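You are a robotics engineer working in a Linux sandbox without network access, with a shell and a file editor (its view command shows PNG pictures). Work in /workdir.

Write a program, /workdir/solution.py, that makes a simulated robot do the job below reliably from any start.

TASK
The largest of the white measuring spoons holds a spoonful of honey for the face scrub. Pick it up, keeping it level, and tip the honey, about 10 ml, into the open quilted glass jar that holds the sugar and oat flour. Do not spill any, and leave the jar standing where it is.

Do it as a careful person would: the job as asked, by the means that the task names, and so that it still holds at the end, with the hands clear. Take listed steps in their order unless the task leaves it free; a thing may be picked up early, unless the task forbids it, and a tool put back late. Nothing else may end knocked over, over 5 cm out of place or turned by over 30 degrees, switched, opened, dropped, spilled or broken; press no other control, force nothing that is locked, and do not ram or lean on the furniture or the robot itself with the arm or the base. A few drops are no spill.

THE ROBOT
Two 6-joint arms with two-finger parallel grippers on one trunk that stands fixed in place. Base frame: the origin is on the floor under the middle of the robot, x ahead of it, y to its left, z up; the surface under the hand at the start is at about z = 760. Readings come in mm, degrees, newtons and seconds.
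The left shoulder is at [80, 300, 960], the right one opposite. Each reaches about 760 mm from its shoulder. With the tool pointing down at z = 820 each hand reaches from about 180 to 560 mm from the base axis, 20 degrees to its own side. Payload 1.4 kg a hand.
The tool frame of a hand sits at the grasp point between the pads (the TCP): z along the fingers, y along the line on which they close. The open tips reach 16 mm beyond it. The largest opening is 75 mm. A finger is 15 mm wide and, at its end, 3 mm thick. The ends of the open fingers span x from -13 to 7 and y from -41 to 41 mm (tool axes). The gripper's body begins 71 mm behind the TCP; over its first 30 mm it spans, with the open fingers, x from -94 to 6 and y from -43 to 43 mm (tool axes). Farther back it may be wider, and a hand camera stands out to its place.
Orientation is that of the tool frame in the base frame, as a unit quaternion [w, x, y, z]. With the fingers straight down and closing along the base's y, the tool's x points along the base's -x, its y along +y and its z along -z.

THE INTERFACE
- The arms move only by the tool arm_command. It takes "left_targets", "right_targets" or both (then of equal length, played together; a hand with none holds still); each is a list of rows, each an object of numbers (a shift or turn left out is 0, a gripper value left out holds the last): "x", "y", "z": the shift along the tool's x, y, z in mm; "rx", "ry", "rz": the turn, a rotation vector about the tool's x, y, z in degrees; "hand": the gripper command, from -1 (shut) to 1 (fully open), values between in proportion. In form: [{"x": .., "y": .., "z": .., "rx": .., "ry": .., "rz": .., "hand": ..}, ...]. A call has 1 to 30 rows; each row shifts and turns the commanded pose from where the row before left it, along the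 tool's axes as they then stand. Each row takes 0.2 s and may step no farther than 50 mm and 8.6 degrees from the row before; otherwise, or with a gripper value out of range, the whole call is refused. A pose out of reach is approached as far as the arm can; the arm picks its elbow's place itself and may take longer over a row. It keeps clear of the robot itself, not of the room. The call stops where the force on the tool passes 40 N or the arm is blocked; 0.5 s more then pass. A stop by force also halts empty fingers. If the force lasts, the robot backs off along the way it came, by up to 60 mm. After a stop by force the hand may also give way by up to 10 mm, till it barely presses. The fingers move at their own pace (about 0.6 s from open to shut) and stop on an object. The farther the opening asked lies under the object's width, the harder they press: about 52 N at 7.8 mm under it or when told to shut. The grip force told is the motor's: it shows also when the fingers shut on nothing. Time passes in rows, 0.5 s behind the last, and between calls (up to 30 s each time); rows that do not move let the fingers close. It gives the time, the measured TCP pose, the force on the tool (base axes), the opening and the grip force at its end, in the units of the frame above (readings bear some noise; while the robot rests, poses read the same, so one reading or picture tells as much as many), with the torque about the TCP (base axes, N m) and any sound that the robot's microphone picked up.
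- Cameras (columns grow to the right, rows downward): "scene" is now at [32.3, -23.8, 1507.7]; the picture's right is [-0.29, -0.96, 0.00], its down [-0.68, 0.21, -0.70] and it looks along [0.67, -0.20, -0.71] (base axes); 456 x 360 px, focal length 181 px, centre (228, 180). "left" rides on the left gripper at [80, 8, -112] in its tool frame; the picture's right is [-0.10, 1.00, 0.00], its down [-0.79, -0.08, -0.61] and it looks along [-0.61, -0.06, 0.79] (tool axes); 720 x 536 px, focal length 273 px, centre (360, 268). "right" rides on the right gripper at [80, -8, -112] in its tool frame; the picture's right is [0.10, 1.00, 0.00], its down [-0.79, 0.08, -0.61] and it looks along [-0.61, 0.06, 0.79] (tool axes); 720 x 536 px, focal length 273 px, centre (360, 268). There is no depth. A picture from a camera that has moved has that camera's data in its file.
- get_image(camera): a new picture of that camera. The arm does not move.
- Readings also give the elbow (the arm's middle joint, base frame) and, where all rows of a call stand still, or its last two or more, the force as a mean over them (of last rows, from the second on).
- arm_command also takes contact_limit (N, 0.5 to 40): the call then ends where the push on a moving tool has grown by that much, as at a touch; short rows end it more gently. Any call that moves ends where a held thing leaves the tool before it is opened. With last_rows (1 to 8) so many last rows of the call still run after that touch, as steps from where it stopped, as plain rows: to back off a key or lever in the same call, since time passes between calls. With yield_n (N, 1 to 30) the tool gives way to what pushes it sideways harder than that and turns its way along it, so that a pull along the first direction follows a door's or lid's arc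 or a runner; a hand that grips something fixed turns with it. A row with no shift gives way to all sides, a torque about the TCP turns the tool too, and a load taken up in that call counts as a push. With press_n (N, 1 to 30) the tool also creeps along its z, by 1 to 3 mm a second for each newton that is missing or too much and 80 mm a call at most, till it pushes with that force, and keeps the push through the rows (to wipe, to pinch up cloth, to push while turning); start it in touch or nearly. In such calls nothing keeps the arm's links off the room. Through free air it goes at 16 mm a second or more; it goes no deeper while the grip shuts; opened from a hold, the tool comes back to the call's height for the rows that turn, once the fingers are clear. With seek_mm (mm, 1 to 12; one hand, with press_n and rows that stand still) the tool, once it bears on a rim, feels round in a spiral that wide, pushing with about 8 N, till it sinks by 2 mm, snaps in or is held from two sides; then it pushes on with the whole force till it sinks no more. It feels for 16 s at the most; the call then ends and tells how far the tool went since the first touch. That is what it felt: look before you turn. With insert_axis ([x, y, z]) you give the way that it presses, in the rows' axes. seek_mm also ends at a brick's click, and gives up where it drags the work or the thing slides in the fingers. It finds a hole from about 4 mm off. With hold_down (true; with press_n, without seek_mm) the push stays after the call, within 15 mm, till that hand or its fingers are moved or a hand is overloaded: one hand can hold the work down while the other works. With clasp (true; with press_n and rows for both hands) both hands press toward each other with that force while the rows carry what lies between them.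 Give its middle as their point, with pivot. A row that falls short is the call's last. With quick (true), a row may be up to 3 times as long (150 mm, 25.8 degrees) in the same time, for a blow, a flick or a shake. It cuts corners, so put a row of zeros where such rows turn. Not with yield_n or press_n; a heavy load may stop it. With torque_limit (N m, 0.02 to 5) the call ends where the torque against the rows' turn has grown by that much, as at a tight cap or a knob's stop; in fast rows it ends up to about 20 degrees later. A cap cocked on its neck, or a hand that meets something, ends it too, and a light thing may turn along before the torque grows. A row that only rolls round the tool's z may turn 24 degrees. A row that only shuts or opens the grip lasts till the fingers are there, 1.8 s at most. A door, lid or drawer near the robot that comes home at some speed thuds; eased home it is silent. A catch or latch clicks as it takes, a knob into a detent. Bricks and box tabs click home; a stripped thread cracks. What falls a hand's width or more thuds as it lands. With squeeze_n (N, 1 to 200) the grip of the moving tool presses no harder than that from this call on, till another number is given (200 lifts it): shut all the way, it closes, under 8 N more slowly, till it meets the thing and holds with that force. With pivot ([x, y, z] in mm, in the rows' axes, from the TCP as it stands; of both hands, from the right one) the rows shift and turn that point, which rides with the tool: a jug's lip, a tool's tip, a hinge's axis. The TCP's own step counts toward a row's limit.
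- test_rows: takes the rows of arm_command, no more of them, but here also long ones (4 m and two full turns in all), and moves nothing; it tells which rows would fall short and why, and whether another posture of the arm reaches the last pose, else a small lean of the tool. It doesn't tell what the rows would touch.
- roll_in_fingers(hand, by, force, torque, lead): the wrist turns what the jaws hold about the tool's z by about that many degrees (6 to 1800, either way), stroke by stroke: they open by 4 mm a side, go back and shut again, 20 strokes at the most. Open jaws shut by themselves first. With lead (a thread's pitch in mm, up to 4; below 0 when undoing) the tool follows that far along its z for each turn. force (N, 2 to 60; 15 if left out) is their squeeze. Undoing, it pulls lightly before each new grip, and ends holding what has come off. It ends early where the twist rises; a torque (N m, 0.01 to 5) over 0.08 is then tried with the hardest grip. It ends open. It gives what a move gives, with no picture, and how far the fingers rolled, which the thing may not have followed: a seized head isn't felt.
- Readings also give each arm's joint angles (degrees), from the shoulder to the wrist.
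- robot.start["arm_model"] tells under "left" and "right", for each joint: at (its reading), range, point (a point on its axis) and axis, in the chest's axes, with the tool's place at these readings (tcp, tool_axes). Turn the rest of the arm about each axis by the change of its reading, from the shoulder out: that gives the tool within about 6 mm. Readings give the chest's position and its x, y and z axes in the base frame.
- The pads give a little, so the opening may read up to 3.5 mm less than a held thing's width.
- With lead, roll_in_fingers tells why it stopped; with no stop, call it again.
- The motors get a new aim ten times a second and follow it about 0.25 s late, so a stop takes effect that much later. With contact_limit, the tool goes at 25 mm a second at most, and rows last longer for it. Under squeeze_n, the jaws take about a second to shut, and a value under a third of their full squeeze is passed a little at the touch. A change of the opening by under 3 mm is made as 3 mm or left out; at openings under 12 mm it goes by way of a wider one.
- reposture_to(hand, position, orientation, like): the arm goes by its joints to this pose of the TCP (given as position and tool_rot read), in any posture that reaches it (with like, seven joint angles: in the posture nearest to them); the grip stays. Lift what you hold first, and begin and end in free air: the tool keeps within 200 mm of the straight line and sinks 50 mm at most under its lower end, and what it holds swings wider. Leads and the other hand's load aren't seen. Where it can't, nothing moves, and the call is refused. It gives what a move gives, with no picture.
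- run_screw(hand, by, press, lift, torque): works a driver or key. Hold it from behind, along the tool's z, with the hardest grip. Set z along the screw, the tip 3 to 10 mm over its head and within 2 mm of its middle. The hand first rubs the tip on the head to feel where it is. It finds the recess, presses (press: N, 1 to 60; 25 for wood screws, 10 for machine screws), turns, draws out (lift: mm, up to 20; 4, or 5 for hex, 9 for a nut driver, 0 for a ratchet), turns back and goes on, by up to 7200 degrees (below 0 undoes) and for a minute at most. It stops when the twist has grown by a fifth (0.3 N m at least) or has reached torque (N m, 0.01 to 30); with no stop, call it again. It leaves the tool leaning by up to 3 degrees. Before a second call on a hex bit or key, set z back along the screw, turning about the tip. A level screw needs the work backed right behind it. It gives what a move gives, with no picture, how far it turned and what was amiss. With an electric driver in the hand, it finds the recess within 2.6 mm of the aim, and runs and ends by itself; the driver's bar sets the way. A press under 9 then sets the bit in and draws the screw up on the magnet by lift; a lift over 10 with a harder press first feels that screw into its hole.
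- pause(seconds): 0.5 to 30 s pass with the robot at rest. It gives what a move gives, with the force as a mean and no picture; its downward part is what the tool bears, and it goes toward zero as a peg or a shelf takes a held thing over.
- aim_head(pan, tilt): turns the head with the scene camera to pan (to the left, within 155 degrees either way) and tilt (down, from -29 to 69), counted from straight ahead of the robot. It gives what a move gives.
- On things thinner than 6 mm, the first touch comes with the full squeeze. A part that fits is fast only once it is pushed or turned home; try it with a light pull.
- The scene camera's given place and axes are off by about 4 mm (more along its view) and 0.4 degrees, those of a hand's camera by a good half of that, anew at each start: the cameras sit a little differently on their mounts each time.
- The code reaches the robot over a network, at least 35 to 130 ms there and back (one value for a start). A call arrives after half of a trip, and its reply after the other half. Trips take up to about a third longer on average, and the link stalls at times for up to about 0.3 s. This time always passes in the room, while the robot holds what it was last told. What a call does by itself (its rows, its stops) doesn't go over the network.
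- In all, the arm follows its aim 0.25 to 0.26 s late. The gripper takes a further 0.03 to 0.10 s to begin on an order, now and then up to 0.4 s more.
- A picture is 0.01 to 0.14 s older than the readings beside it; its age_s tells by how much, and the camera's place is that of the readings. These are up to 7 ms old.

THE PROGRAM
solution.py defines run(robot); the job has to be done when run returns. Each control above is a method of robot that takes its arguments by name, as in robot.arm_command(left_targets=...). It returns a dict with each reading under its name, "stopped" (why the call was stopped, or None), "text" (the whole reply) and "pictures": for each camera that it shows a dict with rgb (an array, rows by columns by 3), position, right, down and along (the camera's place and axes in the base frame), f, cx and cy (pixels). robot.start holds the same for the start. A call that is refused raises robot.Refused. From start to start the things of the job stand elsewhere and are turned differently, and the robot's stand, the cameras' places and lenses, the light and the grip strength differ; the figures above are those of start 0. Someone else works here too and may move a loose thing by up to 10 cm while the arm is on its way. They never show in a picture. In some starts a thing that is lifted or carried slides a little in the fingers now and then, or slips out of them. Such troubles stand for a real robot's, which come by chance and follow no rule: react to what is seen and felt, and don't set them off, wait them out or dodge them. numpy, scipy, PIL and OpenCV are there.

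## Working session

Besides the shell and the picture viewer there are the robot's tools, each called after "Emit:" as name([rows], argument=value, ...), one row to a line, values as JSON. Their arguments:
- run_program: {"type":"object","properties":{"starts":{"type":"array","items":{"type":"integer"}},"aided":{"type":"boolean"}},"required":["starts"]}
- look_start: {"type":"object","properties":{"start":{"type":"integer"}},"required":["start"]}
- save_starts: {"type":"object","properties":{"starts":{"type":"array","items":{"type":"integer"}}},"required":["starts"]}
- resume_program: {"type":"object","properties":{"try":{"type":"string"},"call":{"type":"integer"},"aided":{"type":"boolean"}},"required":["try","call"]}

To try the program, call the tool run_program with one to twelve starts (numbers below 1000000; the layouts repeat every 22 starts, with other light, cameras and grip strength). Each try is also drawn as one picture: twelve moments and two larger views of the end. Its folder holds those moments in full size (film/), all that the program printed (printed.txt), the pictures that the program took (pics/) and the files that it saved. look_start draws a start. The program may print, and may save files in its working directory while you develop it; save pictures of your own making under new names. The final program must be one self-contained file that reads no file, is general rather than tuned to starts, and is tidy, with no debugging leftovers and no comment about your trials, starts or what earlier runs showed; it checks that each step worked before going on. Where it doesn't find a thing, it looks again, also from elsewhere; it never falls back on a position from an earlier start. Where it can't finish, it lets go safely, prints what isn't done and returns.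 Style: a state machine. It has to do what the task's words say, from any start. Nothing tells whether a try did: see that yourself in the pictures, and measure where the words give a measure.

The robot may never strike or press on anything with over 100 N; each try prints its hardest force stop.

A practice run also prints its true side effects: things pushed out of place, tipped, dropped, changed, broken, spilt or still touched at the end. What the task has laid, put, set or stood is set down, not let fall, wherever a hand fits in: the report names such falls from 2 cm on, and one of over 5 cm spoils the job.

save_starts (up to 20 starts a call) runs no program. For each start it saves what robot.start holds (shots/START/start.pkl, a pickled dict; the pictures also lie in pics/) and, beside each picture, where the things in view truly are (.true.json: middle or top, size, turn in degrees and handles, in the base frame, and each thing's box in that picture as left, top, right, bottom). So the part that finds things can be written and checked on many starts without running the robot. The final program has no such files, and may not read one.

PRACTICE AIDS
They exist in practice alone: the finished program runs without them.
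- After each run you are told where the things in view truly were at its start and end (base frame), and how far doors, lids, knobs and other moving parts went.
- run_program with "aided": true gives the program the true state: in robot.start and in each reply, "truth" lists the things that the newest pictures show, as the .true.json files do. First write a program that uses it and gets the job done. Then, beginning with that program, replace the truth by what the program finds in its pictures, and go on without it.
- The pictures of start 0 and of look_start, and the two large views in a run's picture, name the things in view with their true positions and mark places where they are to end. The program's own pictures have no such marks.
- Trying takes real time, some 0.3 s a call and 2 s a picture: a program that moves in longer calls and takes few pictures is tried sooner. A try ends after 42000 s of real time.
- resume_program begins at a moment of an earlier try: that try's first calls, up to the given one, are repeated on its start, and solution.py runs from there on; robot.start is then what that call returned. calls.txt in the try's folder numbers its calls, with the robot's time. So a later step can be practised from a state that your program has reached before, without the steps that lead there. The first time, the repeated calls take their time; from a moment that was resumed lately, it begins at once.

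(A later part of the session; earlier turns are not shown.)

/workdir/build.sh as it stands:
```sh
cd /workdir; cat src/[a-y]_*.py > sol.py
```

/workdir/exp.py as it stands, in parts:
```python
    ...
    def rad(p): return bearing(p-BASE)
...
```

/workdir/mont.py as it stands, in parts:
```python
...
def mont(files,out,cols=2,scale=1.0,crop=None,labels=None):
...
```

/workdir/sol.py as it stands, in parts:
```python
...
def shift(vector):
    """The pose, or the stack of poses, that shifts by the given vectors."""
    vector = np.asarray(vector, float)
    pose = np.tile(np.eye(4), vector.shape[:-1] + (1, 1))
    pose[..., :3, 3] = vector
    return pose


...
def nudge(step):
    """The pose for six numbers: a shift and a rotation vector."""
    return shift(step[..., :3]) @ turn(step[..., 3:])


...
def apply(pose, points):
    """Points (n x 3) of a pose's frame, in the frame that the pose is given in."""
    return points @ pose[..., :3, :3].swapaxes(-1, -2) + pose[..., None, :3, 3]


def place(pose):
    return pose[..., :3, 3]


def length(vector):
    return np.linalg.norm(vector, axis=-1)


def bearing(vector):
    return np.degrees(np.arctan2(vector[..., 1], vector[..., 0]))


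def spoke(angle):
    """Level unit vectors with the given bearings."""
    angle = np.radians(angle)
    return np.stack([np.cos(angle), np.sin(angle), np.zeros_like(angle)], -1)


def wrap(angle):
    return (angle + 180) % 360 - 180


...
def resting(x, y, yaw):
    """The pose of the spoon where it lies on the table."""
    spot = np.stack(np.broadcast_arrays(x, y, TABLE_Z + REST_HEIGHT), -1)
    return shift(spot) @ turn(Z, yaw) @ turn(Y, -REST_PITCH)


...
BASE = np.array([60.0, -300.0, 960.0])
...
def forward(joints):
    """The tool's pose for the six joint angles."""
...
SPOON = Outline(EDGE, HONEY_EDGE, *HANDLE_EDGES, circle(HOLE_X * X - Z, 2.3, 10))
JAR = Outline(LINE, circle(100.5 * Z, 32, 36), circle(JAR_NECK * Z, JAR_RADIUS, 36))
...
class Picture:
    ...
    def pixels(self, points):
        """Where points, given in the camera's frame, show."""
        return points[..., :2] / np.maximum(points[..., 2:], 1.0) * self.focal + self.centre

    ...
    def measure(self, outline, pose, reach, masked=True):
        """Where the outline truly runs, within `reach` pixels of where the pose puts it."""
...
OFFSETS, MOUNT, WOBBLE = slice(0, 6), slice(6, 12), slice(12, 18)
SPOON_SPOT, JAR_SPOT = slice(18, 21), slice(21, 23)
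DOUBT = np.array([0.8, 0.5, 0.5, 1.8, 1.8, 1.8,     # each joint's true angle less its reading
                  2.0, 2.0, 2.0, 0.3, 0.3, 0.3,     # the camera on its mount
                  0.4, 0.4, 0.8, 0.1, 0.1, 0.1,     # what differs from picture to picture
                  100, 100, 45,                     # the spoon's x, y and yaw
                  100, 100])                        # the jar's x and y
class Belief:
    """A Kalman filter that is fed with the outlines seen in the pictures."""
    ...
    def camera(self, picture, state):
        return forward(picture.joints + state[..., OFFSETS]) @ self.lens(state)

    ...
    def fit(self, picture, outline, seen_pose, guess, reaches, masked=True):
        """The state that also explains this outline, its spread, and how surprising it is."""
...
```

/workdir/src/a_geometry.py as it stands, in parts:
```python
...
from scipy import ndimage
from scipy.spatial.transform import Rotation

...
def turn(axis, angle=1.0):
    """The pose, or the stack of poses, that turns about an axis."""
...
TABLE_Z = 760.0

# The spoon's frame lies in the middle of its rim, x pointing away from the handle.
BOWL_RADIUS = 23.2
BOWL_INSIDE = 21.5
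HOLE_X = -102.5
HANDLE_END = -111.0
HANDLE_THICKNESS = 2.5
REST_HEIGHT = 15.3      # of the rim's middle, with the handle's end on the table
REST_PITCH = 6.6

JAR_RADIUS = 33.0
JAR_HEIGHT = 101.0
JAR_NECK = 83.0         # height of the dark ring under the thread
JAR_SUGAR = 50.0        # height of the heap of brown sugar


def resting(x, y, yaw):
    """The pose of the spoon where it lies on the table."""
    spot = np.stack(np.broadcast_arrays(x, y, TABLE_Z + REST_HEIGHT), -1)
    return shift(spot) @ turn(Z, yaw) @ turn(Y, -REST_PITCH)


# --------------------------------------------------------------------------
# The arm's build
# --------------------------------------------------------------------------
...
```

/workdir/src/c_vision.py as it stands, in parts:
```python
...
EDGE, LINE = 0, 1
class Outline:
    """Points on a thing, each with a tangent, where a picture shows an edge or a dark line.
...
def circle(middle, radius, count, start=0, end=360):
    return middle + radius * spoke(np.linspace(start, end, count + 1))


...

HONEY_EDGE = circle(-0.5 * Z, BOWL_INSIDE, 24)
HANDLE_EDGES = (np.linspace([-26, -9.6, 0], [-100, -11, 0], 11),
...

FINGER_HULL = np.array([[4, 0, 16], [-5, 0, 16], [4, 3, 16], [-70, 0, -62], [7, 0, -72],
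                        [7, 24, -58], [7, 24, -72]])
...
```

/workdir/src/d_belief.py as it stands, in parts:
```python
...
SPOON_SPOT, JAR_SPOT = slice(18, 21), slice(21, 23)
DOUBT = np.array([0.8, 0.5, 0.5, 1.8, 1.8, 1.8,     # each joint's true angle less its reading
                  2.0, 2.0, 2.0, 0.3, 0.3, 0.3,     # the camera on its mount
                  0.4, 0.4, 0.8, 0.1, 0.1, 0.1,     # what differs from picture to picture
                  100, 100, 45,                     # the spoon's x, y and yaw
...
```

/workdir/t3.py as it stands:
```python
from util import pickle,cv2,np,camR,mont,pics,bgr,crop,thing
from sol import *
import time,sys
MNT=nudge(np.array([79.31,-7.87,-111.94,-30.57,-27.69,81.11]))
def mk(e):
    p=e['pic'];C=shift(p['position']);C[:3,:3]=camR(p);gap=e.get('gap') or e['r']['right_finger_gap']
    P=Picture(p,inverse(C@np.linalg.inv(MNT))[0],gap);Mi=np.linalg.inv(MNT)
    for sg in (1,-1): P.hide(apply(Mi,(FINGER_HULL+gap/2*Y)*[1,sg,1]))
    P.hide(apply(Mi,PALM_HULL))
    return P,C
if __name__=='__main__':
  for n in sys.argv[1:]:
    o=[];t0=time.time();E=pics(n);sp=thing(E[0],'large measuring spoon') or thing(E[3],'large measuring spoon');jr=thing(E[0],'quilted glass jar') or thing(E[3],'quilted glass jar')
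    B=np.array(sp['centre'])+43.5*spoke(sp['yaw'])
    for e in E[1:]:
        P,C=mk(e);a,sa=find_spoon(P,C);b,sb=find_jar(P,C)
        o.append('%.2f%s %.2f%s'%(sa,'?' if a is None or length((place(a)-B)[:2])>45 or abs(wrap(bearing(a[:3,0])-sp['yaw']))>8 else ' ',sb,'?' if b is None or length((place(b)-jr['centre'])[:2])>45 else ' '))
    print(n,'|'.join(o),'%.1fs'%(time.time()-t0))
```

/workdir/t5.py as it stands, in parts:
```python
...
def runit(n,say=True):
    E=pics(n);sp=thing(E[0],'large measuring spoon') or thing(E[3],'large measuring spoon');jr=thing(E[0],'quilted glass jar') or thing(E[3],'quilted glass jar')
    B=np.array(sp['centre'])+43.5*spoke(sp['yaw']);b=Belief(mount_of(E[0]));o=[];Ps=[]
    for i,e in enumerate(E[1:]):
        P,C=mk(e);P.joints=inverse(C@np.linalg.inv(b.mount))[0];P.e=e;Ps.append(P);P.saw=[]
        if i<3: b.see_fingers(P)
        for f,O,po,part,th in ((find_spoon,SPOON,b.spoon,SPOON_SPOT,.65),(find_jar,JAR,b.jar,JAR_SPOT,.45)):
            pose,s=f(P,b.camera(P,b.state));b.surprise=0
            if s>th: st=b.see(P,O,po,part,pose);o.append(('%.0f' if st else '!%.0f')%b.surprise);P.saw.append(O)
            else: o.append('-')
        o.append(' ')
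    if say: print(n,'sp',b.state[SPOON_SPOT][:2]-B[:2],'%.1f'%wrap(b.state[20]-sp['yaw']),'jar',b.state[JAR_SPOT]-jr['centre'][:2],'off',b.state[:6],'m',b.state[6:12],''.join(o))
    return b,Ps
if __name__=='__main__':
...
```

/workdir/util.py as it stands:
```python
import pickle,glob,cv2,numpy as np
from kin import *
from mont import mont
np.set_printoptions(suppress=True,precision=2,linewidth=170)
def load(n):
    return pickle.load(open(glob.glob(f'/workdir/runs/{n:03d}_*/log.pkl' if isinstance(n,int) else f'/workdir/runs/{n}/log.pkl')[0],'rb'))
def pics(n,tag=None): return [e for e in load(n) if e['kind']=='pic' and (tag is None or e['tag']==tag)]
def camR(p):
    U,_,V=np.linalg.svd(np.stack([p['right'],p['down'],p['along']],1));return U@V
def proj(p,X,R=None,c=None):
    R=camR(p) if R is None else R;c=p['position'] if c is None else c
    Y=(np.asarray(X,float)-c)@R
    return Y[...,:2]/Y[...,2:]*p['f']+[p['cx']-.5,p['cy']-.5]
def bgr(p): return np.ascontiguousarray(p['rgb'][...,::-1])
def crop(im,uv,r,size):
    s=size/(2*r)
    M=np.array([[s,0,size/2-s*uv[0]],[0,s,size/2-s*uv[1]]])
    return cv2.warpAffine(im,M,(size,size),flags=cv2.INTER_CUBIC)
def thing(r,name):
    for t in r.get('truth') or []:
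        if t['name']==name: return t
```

```bash
cd /workdir && python3 - <<'EOF'
s=open('t5.py').read()
a=s.index("    if say:");b=s.index("    return b,Ps")
s=s[:a]+"""    rad=lambda p:length(np.array(p)[:2]-BASE[:2]);ang=lambda p:bearing(np.array(p)[:2]-BASE[:2]);S,J=b.state[SPOON_SPOT],b.state[JAR_SPOT];g=ang(S)-ang(B)
    if say: print(n,'rad %5.1f %5.1f tan %5.1f yaw %4.1f g %4.1f'%(rad(S)-rad(B),rad(J)-rad(jr['centre']),(ang(J)-ang(jr['centre'])-g)*10,wrap(S[2]-sp['yaw']-g),g),b.state[1:6],''.join(o)[:30])
"""+s[b:]
open('t5.py','w').write(s)
EOF
cat > t6.py <<'EOF'
from t5 import *
R=[runit(n) for n in ['008_start%d'%i for i in range(12)]+['007_start%d'%i for i in (1,2,4,9,13,21)]]
for O,po in ((SPOON,Belief.spoon),(JAR,Belief.jar)):
    A=[];Y_=[]
    for b,Ps in R:
        for P in Ps:
            if O not in P.saw: continue
            sp=lambda s:np.linalg.inv(b.camera(P,s))@po(s)
            st,_,_=b.fit(P,O,sp,sp(b.state),(2.5,2));T=sp(st)
            px,nm=P.measure(O,T,2.5);p0=P.pixels(apply(T,O.points))
            Y_.append(((px-p0)*nm).sum(-1));side=np.cross(Z,O.ahead-O.points)
            A.append(np.stack([((P.pixels(apply(T,O.points+d))-p0)*nm).sum(-1) for d in (side,Z)],-1))
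    A=np.array(A);Y_=np.array(Y_)
    sol=np.array([np.linalg.lstsq(A[:,k],Y_[:,k],rcond=None)[0] for k in range(A.shape[1])]);fr=(abs(A).sum(-1)>0).mean(0)
    for a,c in ((0,24),(24,34),(34,39),(39,49),(49,59)) if O is SPOON else ((0,36),(36,72)):
        st=max(1,(c-a)//8);print('left',sol[a:c:st,0],'z',sol[a:c:st,1],'found',fr[a:c].mean().round(2))
EOF
python3 t6.py
```

```text
008_start0 rad   6.1   4.4 tan   1.9 yaw  0.6 g -0.1 [ 0.4  0.4 -1.   0.5 -2.6] -!0 !01 21 12 11 
008_start1 rad   1.5   1.1 tan  -0.0 yaw  0.0 g -0.3 [ 0.  -0.  -0.9  1.2 -2. ] !0!0 33 11 -2 3- 
008_start2 rad   7.0   5.9 tan   1.4 yaw -0.4 g -0.8 [ 0.2 -0.  -1.3  2.1 -1.4] !0!0 11 22 -1 44 
008_start3 rad   1.4   3.7 tan  -0.9 yaw -0.8 g  0.9 [ 0.6  0.4 -0.3 -0.9  3.4] !0!0 24 12 -4 5- 
008_start4 rad  -4.5  -6.5 tan   4.8 yaw -2.5 g -0.0 [0.  0.1 1.9 0.7 0. ] !0!0 22 11 11 2- 
008_start5 rad  -4.5  -5.8 tan   4.9 yaw -1.8 g  1.2 [ 0.3 -0.1  2.6 -2.3  1. ] !0!0 21 12 11 1- 
008_start6 rad  -0.5  -0.2 tan   1.9 yaw -0.6 g -0.4 [ 0.1 -0.2  0.   1.1  1.2] !0!0 33 10 -2 2- 
008_start7 rad   0.3  -0.6 tan   2.5 yaw  0.3 g  0.4 [ 0.3  0.1  0.6 -0.8 -2.4] !0!0 12 21 -1 3- 
008_start8 rad  -0.4   3.3 tan  -0.7 yaw -1.3 g  1.7 [ 0.2 -0.1  0.2 -2.4  2.7] !0!0 12 12 -2 4- 
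008_start9 rad   4.4   4.6 tan   2.5 yaw  1.3 g -0.9 [ 0.2 -0.2 -0.4  2.1 -0.6] !0!0 22 21 12 22 
008_start10 rad  -5.4  -2.6 tan   4.7 yaw -0.7 g  0.1 [ 0.2  0.4  1.8 -0.2 -0.2] -!0 !02 22 -2 3- 
008_start11 rad  10.4  12.2 tan   1.7 yaw -0.5 g  2.0 [ 1.   0.6 -0.5 -2.3 -2.8] -!0 !0!9 2- -4 !5- 
007_start1 rad   5.3   3.1 tan  -0.9 yaw -0.2 g -0.8 [-0.   0.3 -1.4  1.3 -2.2] -- -- !0- -!0 12 -- 12 11 -2 -
007_start2 rad   1.2   1.6 tan  -0.1 yaw -0.8 g -0.7 [ 0.1  0.3 -0.8  1.7 -1. ] !0- 1- -!0 23 1- -1 12 11 -2 2
007_start4 rad  -2.9  -6.3 tan   2.3 yaw -2.5 g  0.1 [-0.   0.6  1.2  0.6 -0.5] -!0 !01 11 01 21 23 23 13 11 1
007_start9 rad   0.4   0.4 tan  -0.6 yaw  0.4 g -1.2 [-0.   0.2 -0.1  2.2  0.6] !0!0 22 21 22 2- 22 21 1- 21 -
007_start13 rad  -4.5  -0.8 tan   1.9 yaw -0.5 g  0.9 [ 0.3  0.1  1.1 -1.8  2.5] -- -!0 -1 -1 -- !0- -2 21 11 1
007_start21 rad  -4.2  -3.3 tan   1.1 yaw -0.6 g  1.1 [ 0.2  0.3  1.6 -1.9 -1.3] -!0 !01 10 -1 -2 1- 11 11 1- 1
left [-0.1  0.  -0.2  0.1 -0.1 -0.1 -0.3 -0.3] z [-0.8 -0.9  0.5  2.3  2.4  1.7 -0.1 -0.6] found 0.92
left [ 0.5  0.4  0.4  0.4  0.4  0.3  0.2  0.1  0.  -0.2] z [ 1.5  1.1  0.9  0.6  0.1  0.1 -0.2 -0.8 -1.  -1.4] found 0.85
left [0.1 0.  0.1 0.3 0.4] z [-1.7 -1.9 -1.5 -0.5 -0.3] found 0.55
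left [0.1 0.1 0.2 0.3 0.4 0.5 0.4 0.5 0.6 0.6] z [-0.3 -0.2 -0.2  0.   0.2  0.5  0.9  1.1  1.5  1.7] found 0.79
left [-0.2 -0.4 -0.4 -0.3 -0.3 -0.3 -0.3 -0.2 -0.3 -0.1] z [-0.4 -0.2 -0.1  0.2  0.2  0.1  0.1  0.2 -0.1 -0.5] found 0.79
left [ 0.   0.3 -0.1  0.1  0.1  0.1  0.2  0.1 -0.1] z [-0.   0.2 -0.4  0.2  0.4  0.1 -0.   0.  -0.3] found 0.82
left [ 0.5  0.7  0.4  0.  -0.2 -0.  -0.1  0.   0. ] z [ 0.3  0.6  0.2 -0.3 -0.1 -0.2 -0.  -1.3 -0.5] found 0.72
```

```bash
cd /workdir && cat > t7.py <<'EOF'
from t5 import *
import os
names=['008_start%d'%i for i in range(12)]+['007_start%d'%i for i in (1,2,4,9,13,21)]
if not os.path.exists('v/obs.pkl'):
    D={}
    for n in names:
        b,Ps=runit(n,False);E=pics(n);sp=thing(E[0],'large measuring spoon') or thing(E[3],'large measuring spoon');jr=thing(E[0],'quilted glass jar') or thing(E[3],'quilted glass jar')
        d=D.setdefault(n[4:],dict(sp=sp,jr=jr,mount=b.mount,m=b.state[MOUNT],obs=[]))
        for P in Ps:
            for k,(O,po) in enumerate(((SPOON,Belief.spoon),(JAR,Belief.jar))):
                if O in P.saw:
                    C=b.camera(P,b.state);T=np.linalg.inv(C)@(find_spoon,find_jar)[k](P,C)[0]
                    s_=lambda s:np.linalg.inv(b.camera(P,s))@po(s)
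                    T=s_(b.fit(P,O,s_,T,(2.5,2))[0])
                    d['obs'].append((k,P.joints,*P.measure(O,T,2.5)))
    pickle.dump(D,open('v/obs.pkl','wb'))
D=pickle.load(open('v/obs.pkl','rb'))
GN='hz hs hr z26 z100 w26 w100 endx holex holez holer r1 z1 r2 z2 cx'.split();G=len(GN)
def model(g,k):
    if k==0:
        p=SPOON.points.copy();h=p[:24];h[:,2]+=g[0]+g[1]*h[:,0]/21.5;h[:,:2]*=1+g[2]/21.5
        h=p[24:49];t=(-26-h[:,0])/74;h[:,2]+=g[3]*(1-t)+g[4]*t;h[:,1]*=1+(g[5]*(1-t)+g[6]*t)/10.3;p[34:39,0]+=g[7]
        h=p[49:];c=h.mean(0);h[:]=c+(h-c)*(1+g[10]/2.3)+[g[8],0,g[9]];return p+[g[15],0,0]
    p=JAR.points.copy();p[:36,:2]*=1+g[11]/32;p[:36,2]+=g[12];p[36:,:2]*=1+g[13]/33;p[36:,2]+=g[14];return p
def solve(extra):
    sig=np.r_[[1.5]*6,[.4]*3,[.2]*3,[.4]*5,extra];L=len(sig);g=np.zeros(G);xs={n:np.zeros(L) for n in D};WB=DOUBT[WOBBLE]
    for it in range(4):
        H=np.eye(G)/9;rhs=-g/9;keep={};chi=0;wob=[]
        for n,d in D.items():
            B=np.array(d['sp']['centre'])+43.5*spoke(d['sp']['yaw']);A=np.diag(np.r_[np.zeros(G),1/sig**2]);bb=np.r_[np.zeros(G),-xs[n]/sig**2];chi+=((xs[n]/sig)**2).sum()
            for k,q,px,nm in d['obs']:
                V=np.r_[g,xs[n],np.zeros(6)]+1e-3*np.eye(G+L+7,G+L+6,-1);x=V[:,G:]
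                C=shift(BASE)@nudge(x[:,17:23])@shift(-BASE)@forward(q+x[:,:6])@d['mount']@nudge(d['m']+x[:,6:12]+x[:,-6:])
                T=resting(B[0]+x[:,12],B[1]+x[:,13],d['sp']['yaw']+x[:,14]) if k==0 else shift(np.c_[d['jr']['centre'][:2]+x[:,15:17],0*x[:,0]+760])
                pts=apply(np.linalg.inv(C)@T,np.array([model(v[:G],k) for v in V]));r=((pts[...,:2]/pts[...,2:]*272.7+[359.5,267.5]-px)*nm).sum(-1)
                J=(r[1:]-r[0]).T/1e-3;Jw=J[:,-6:]*WB;J=J[:,:-6];S=np.eye(len(px))*.5
                for _ in range(2*(it>0)): e=S@np.linalg.solve(S+Jw@Jw.T,r[0]);S=np.diag(.5*(1+(e/.7)**2))
                W=np.linalg.inv(S+Jw@Jw.T);A+=J.T@W@J;bb-=J.T@W@r[0];chi+=r[0]@W@r[0];wob.append(Jw.T@W@r[0]*WB)
            K=np.linalg.solve(A[G:,G:],np.c_[A[G:,:G],bb[G:]]);keep[n]=K;H+=A[:G,:G]-A[:G,G:]@K[:,:G];rhs+=bb[:G]-A[:G,G:]@K[:,G]
        dg=np.linalg.solve(H,rhs);g+=dg
        for n,K in keep.items(): xs[n]+=K[:,G]-K[:,:G]@dg
    np.set_printoptions(precision=2);X_=np.array(list(xs.values()))
    print('chi %.0f'%chi,np.std(wob,0));print({a:round(float(b),1) for a,b in zip(GN,g)});print('mean',X_.mean(0));print('std',X_.std(0));return xs
xs=solve([1e-3]*6)
for n in xs: print(n,xs[n][:6])
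solve([4,4,4,.5,.5,1e-3])
EOF
python3 t7.py
```

```text
chi 4555 [0.27 0.24 0.5  0.08 0.08 0.04]
{'hz': 2.5, 'hs': -2.1, 'hr': 0.2, 'z26': 3.8, 'z100': 0.1, 'w26': 0.6, 'w100': 0.1, 'endx': -0.4, 'holex': -0.3, 'holez': 1.3, 'holer': 0.3, 'r1': -0.2, 'z1': 1.0, 'r2': 0.0, 'z2': 0.6, 'cx': 0.6}
mean [-0.33  0.    0.43  0.39 -0.13 -0.21  0.04 -0.06  0.07  0.01  0.03 -0.01 -0.01 -0.41 -0.39 -0.38  0.34  0.    0.   -0.   -0.   -0.   -0.  ]
std [0.73 0.46 0.81 1.07 1.39 1.68 0.26 0.26 0.59 0.09 0.1  0.16 0.51 0.34 0.32 0.78 0.3  0.   0.   0.   0.   0.   0.  ]
start0 [ 0.03 -0.11  0.75 -0.47  0.69 -1.92]
start1 [ 0.8  -0.27  0.43 -1.02  1.35 -2.33]
start2 [ 0.69 -0.1   0.32 -0.69  1.75 -1.03]
start3 [-0.86 -0.44  1.62 -0.46 -0.63  3.16]
start4 [-0.09  0.06  0.18  1.13  0.67 -0.85]
start5 [-1.48  0.8  -0.91  2.38 -2.04  0.31]
start6 [ 0.33 -0.2   0.21 -0.29  1.01  1.04]
start7 [-0.62  0.58 -0.61  0.98 -0.85 -2.2 ]
start8 [-1.11 -1.12  2.32 -1.16 -2.24  1.91]
start9 [ 0.77 -0.27  0.26 -0.06  2.13  0.38]
start10 [-0.44  0.33  0.23  1.31 -0.09 -0.72]
start11 [-0.87  0.31  1.24  1.4  -0.21 -1.12]
start13 [-0.82  0.27 -0.04  1.01 -1.56  2.13]
start21 [-0.99  0.18  0.08  1.45 -1.81 -1.72]
chi 4204 [0.24 0.2  0.42 0.07 0.07 0.04]
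{'hz': 3.5, 'hs': -2.1, 'hr': 0.1, 'z26': 4.8, 'z100': 1.1, 'w26': 0.6, 'w100': 0.0, 'endx': 0.0, 'holex': 0.1, 'holez': 2.3, 'holer': 0.3, 'r1': -0.3, 'z1': 1.3, 'r2': -0.1, 'z2': 0.9, 'cx': 0.8}
mean [-0.04  0.09  0.33  0.7  -0.16 -0.07  0.06  0.02 -0.02 -0.05  0.02 -0.03  0.12 -0.19 -0.21 -0.15  0.21  2.74 -2.06 -1.79  0.06 -0.22 -0.  ]
std [0.62 0.36 0.47 1.15 1.41 1.73 0.26 0.18 0.28 0.03 0.1  0.16 0.23 0.16 0.19 0.24 0.16 3.67 2.46 1.86 0.22 0.21 0.  ]
```

```bash
cd /workdir && python3 - <<'EOF'
s=open('t7.py').read()
s=s[:s.index("xs=solve([1e-3]*6)")]
exec(s)
xs=solve([5,5,1e-3,1e-3,1e-3,1e-3])
for n in xs: print(n,xs[n][:6],xs[n][17:19],D[n]['m'][:3],place(D[n]['mount'])-[79.3,-7.9,-111.9])
solve([5,5,3,1e-3,1e-3,1e-3])
EOF
```

```text
chi 4242 [0.24 0.21 0.44 0.07 0.07 0.04]
{'hz': 3.7, 'hs': -2.1, 'hr': 0.1, 'z26': 5.0, 'z100': 1.3, 'w26': 0.6, 'w100': 0.0, 'endx': -0.1, 'holex': 0.1, 'holez': 2.5, 'holer': 0.3, 'r1': -0.3, 'z1': 1.8, 'r2': -0.0, 'z2': 1.4, 'cx': 0.9}
mean [ 0.   -0.05  0.38  0.64 -0.16 -0.08  0.07 -0.04 -0.03 -0.04  0.02 -0.04  0.14 -0.18 -0.18 -0.16  0.2   2.98 -2.56 -0.   -0.   -0.    0.  ]
std [0.61 0.23 0.54 1.1  1.41 1.76 0.28 0.21 0.29 0.04 0.1  0.17 0.23 0.18 0.21 0.24 0.18 3.93 2.96 0.   0.   0.   0.  ]
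start0 [-0.46  0.06  0.44 -0.43  0.7  -2.18] [-3.02  3.35] [ 0.24 -1.52  2.17] [-0.43 -0.98  0.1 ]
start1 [ 0.42 -0.11  0.09 -1.05  1.36 -2.59] [-3.76  2.64] [-0.81  1.24  2.32] [ 0.12 -1.07  0.04]
start2 [ 0.95 -0.13  0.23 -0.58  1.76 -1.03] [ 1.07 -2.31] [-0.48  0.45  1.6 ] [-0.4   1.47  0.16]
start3 [-0.36  0.23  0.35  0.12 -0.68  3.41] [ 0.96 -5.47] [-2.06 -0.7   2.73] [0.09 1.09 0.18]
start4 [ 0.71 -0.09  0.35  1.61  0.59 -0.6 ] [ 9.22 -5.2 ] [-0.54  1.43 -0.05] [ 0.13  1.53 -0.24]
start5 [-0.69  0.3  -0.32  2.63 -2.08  0.78] [ 6.98 -5.31] [-2.44 -0.74 -1.12] [-1.    0.96 -0.06]
start6 [ 0.78 -0.07 -0.13 -0.04  0.99  1.18] [ 2.72 -3.82] [ 1.11  4.34 -2.3 ] [1.76 0.38 0.15]
start7 [-0.59 -0.1   0.43  0.69 -0.77 -2.19] [2.56 1.23] [ 0.71  0.33 -3.63] [-0.17 -1.47 -0.22]
start8 [-0.9  -0.16  0.57 -0.49 -2.33  1.94] [-1.68 -4.  ] [ 1.26 -1.87  2.11] [-0.66  1.32 -0.02]
start9 [ 0.83 -0.34  0.26  0.05  2.11  0.41] [ 1.28 -0.44] [ 2.51 -1.26 -4.18] [ 0.47 -1.47 -0.18]
start10 [ 0.2  -0.65  1.7   1.21 -0.08 -0.22] [ 7.27 -3.98] [ 1.03  0.28 -4.83] [-0.75  0.67  0.04]
start11 [-0.27  0.05  1.44  1.82 -0.24 -0.67] [ 5.46 -4.59] [-0.33 -1.29 -5.51] [-1.23  1.01 -0.29]
start13 [-0.15  0.16 -0.06  1.42 -1.64  2.24] [ 5.68 -5.49] [ 3.17  1.33 -1.25] [-0.83 -0.47  0.03]
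start21 [-0.44  0.13 -0.02  2.   -1.87 -1.58] [ 6.98 -2.43] [ 0.17 -1.47 -2.71] [-1.54  0.02 -0.01]
chi 4232 [0.24 0.2  0.43 0.07 0.07 0.04]
{'hz': 3.5, 'hs': -2.1, 'hr': 0.1, 'z26': 4.8, 'z100': 1.1, 'w26': 0.6, 'w100': 0.0, 'endx': -0.0, 'holex': 0.1, 'holez': 2.3, 'holer': 0.3, 'r1': -0.3, 'z1': 1.5, 'r2': -0.0, 'z2': 1.1, 'cx': 0.8}
mean [-0.   -0.09  0.31  0.71 -0.16 -0.06  0.08 -0.03 -0.03 -0.05  0.02 -0.04  0.14 -0.17 -0.19 -0.16  0.19  3.   -2.54 -1.02 -0.   -0.   -0.  ]
std [0.62 0.25 0.5  1.16 1.41 1.76 0.28 0.21 0.27 0.04 0.1  0.17 0.23 0.17 0.22 0.24 0.18 3.94 2.92 1.44 0.   0.   0.  ]
```

```bash
cd /workdir && python3 - <<'EOF'
s=open('src/a_geometry.py').read()
a=s.index("# The spoon's frame lies");b=s.index("# ----",s.index("def resting"))
s=s[:a]+'''# The spoon's frame lies in the middle of its rim, x pointing away from the handle.
BOWL_RADIUS = 23.2
BOWL_INSIDE = 21.5
BOWL_HEIGHT = 17.8

JAR_RADIUS = 33.0
JAR_HEIGHT = 101.3
JAR_NECK = 83.6         # height of the dark ring under the thread
JAR_SUGAR = 50.0        # height of the heap of brown sugar


def resting(x, y, yaw):
    """The pose of the spoon where it lies on the table."""
    spot = np.stack(np.broadcast_arrays(x, y, TABLE_Z + BOWL_HEIGHT), -1)
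    return shift(spot) @ turn(Z, yaw)


def on_handle(points):
    """Points in the plane of the rim, lowered onto the sloping handle."""
    return points + 0.166 * (points[..., :1] + 18.7) * Z


'''+s[b:]
s=s.replace("from scipy.spatial.transform","from scipy.spatial import KDTree\nfrom scipy.spatial.transform")
open('src/a_geometry.py','w').write(s)
s=open('src/c_vision.py').read()
a=s.index("HONEY_EDGE =");b=s.index("FINGER_HULL =")
s=s[:a]+'''HONEY_EDGE = circle(0, BOWL_INSIDE, 24)
HANDLE_EDGE = on_handle(np.vstack([np.linspace([-26, -10.2, 0], [-92, -11, 0], 10),
                                   circle(-99.3 * X, 11, 5, 270, 90),
                                   np.linspace([-92, 11, 0], [-26, 10.2, 0], 10)]))
HOLE_EDGE = on_handle(circle(-101.7 * X, 2.6, 10))
HONEY = Outline(EDGE, HONEY_EDGE)
SPOON = Outline(EDGE, HONEY_EDGE, HANDLE_EDGE, HOLE_EDGE)
JAR = Outline(LINE, circle(JAR_HEIGHT * Z, 31.7, 36), circle(JAR_NECK * Z, JAR_RADIUS, 36))

'''+s[b:]
open('src/c_vision.py','w').write(s)
s=open('src/d_belief.py').read()
s=s.replace("2.0, 2.0, 2.0, 0.3","2.0, 2.0, 3.0, 0.3").replace("[0.8, 0.5, 0.5, 1.8","[0.5, 0.4, 0.7, 1.8").replace("0.4, 0.4, 0.8, 0.1","0.3, 0.3, 0.6, 0.1")
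open('src/d_belief.py','w').write(s)
EOF
sh build.sh; python3 t5.py $(for i in $(seq 0 11); do echo 008_start$i; done) | cut -c1-12,48-;  python3 t3.py 008_start{1,3,8,10,11}
cat > t8.py <<'EOF'
from t5 import *
ims=[]
for n in sys.argv[1:]:
    b,Ps=runit(n,False)
    P=Ps[2];rgb=P.e['pic']['rgb']
    m=(length(P.slopes)>0.018)|(P.grey<.5)|(abs(P.amber)>.06)
    m=cv2.morphologyEx(m.astype(np.uint8),cv2.MORPH_CLOSE,cv2.getStructuringElement(cv2.MORPH_ELLIPSE,(19,19)))
    im=bgr(P.e['pic']).copy();im[m>0,0]=0;ims.append(im[:330])
mont(ims,'v/a.png',3,.65)
EOF
python3 t8.py 008_start{1,2,4,9,10,11}
```

```text
Traceback (most recent call last):
  File "/workdir/t5.py", line 23, in <module>
    for n in sys.argv[1:]: runit(n)
                           ~~~~~^^^
  File "/workdir/t5.py", line 15, in runit
    pose,s=f(P,b.camera(P,b.state));b.surprise=0
           ~^^^^^^^^^^^^^^^^^^^^^^^
  File "/workdir/sol.py", line 379, in find_spoon
    for x, y, _ in amber_spots(picture, camera, REST_HEIGHT):
                                                ^^^^^^^^^^^
NameError: name 'REST_HEIGHT' is not defined. Did you mean: 'BOWL_HEIGHT'?
Traceback (most recent call last):
  File "/workdir/t3.py", line 16, in <module>
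    P,C=mk(e);a,sa=find_spoon(P,C);b,sb=find_jar(P,C)
                   ~~~~~~~~~~^^^^^
  File "/workdir/sol.py", line 379, in find_spoon
    for x, y, _ in amber_spots(picture, camera, REST_HEIGHT):
                                                ^^^^^^^^^^^
NameError: name 'REST_HEIGHT' is not defined. Did you mean: 'BOWL_HEIGHT'?
Traceback (most recent call last):
  File "/workdir/t8.py", line 4, in <module>
    b,Ps=runit(n,False)
         ~~~~~^^^^^^^^^
  File "/workdir/t5.py", line 15, in runit
    pose,s=f(P,b.camera(P,b.state));b.surprise=0
           ~^^^^^^^^^^^^^^^^^^^^^^^
  File "/workdir/sol.py", line 379, in find_spoon
    for x, y, _ in amber_spots(picture, camera, REST_HEIGHT):
                                                ^^^^^^^^^^^
NameError: name 'REST_HEIGHT' is not defined. Did you mean: 'BOWL_HEIGHT'?
```

View /workdir/v/a.png

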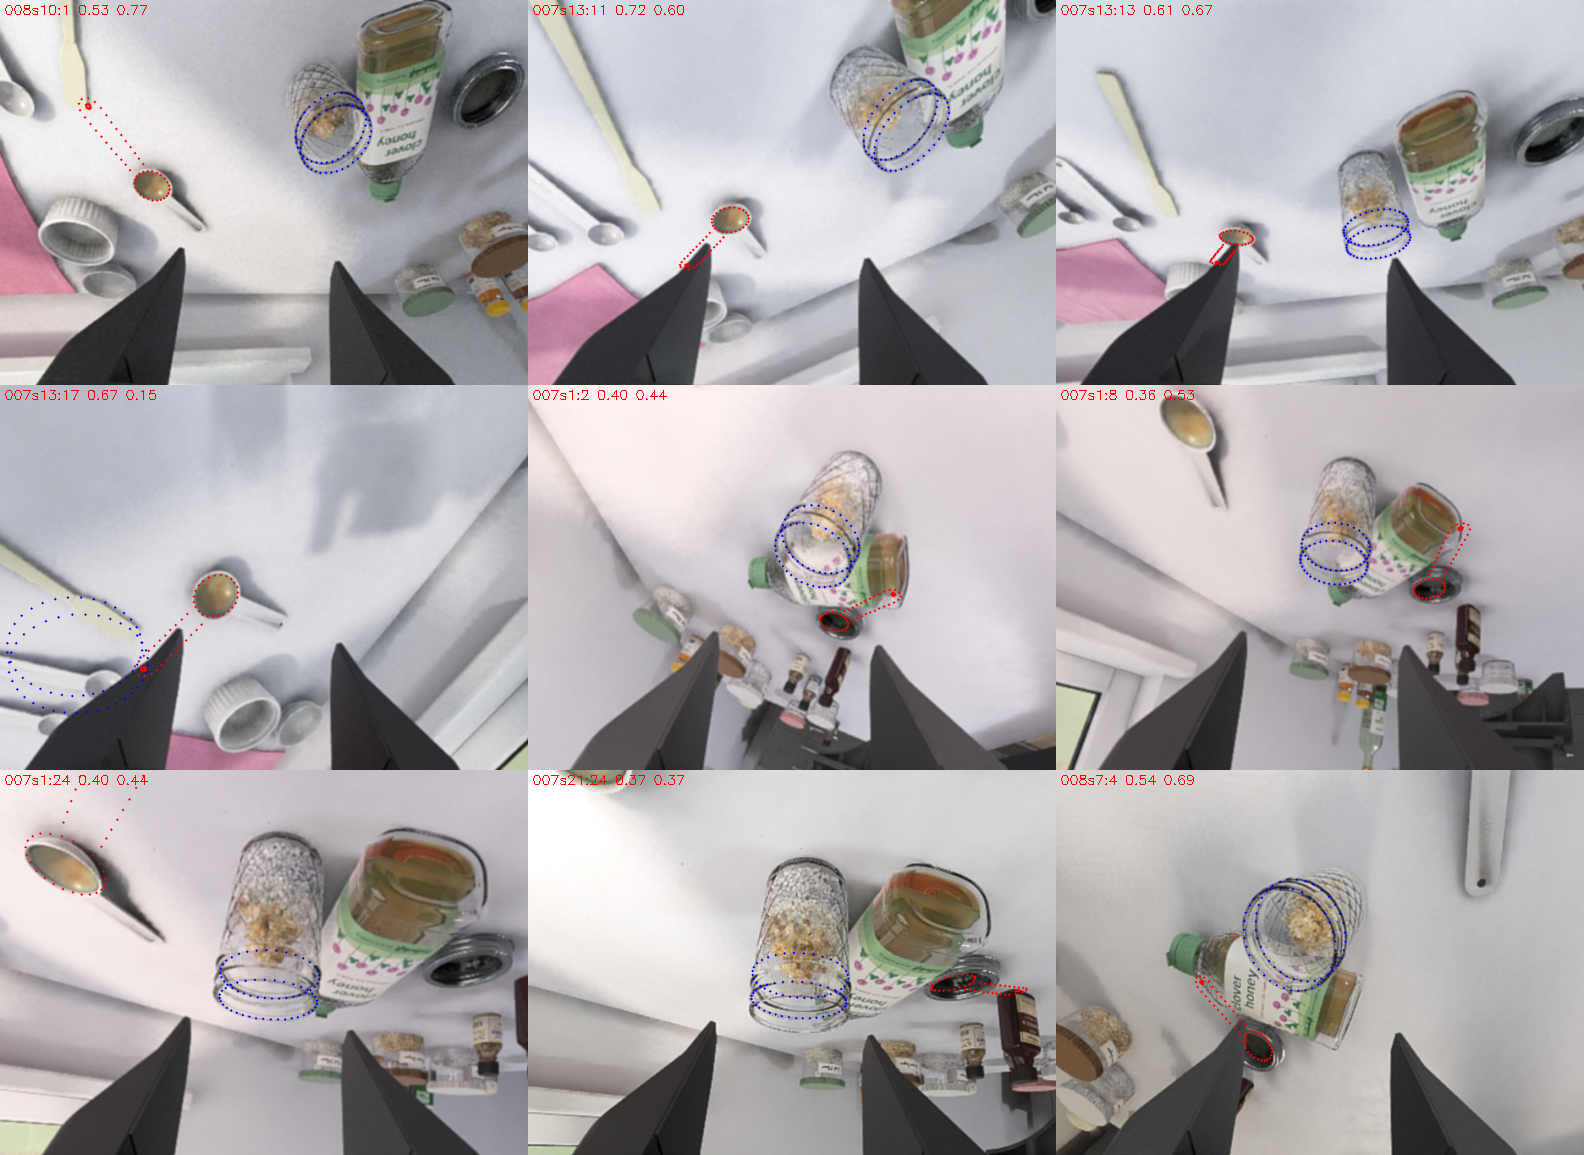

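```bash
cd /workdir && sed -i 's/REST_HEIGHT/BOWL_HEIGHT/' src/c_vision.py; sh build.sh; python3 t5.py $(for i in $(seq 0 11); do echo 008_start$i; done) | cut -c1-12,48-;  python3 t3.py 008_start{1,3,8,10,11} 007_start13; python3 t8.py 008_start{1,2,4,9,10,11}
```

```text
008_start0 r -0.1 [ 0.2  0.4 -0.6  0.6 -2.5] -!0 !02 11 21 11 
008_start1 r -0.6 [-0.   0.  -1.2  1.4 -2.3] !0!0 11 22 -2 2- 
008_start2 r -1.0 [ 0.1 -0.2 -0.9  2.3 -1.3] !0!0 01 22 -2 44 
008_start3 r  0.7 [ 0.3  0.3  0.3 -0.5  3.7] !0!0 11 21 -2 2- 
008_start4 r -0.1 [-0.1  0.3  1.7  0.8 -0. ] !0!0 12 11 11 2- 
008_start5 r  1.3 [ 0.3 -0.1  2.4 -2.   0.9] !0!0 21 23 12 21 
008_start6 r -0.5 [-0.   0.  -0.1  1.1  1.1] !0!0 22 10 -3 2- 
008_start7 r  0.3 [ 0.1  0.2  0.9 -0.7 -2.2] !0!0 11 11 -1 3- 
008_start8 r  1.2 [ 0.1 -0.1  0.2 -2.2  2.5] !0!0 11 11 -3 4- 
008_start9 r -0.8 [ 0.  -0.1 -0.2  2.1 -0.4] !0!0 12 21 12 22 
008_start10 g  0.1 [0.  0.6 2.  0.1 0. ] !0!0 11 22 -3 2- 
008_start11 g  0.6 [ 0.4  0.6  2.9 -0.2 -0.3] !0!0 11 32 -3 3- 
008_start1 0.72  0.63 |0.75  0.53 |0.90  0.62 |0.48? 0.53 |0.87  0.36  1.6s
008_start3 0.82  0.63 |0.81  0.68 |0.95  0.63 |0.51? 0.67 |0.94  0.23? 1.6s
008_start8 0.72  0.57 |0.77  0.64 |0.93  0.51 |0.47? 0.56 |0.91  0.38  1.7s
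008_start10 0.78  0.77 |0.79  0.67 |0.76  0.53 |0.50? 0.66 |0.91  0.12? 1.4s
008_start11 0.77  0.66 |0.97  0.61 |0.93  0.43 |0.47? 0.64 |0.95  0.14? 1.4s
007_start13 0.53? 0.44 |0.49? 0.66 |0.00? 0.59 |0.65  0.48 |0.61  0.38 |0.78  0.33 |0.59  0.52 |0.73  0.71 |0.80  0.58 |0.86  0.13?|0.69? 0.60 |0.74  0.32 |0.66  0.66 |0.77  0.10?|0.87  0.47 |0.74  0.26?|0.85  0.14?|0.41? 0.67 |0.76  0.15?|0.67? 0.58 |0.82  0.12 |0.71  0.13?|0.69  0.10?|0.43  0.36  5.7s
```

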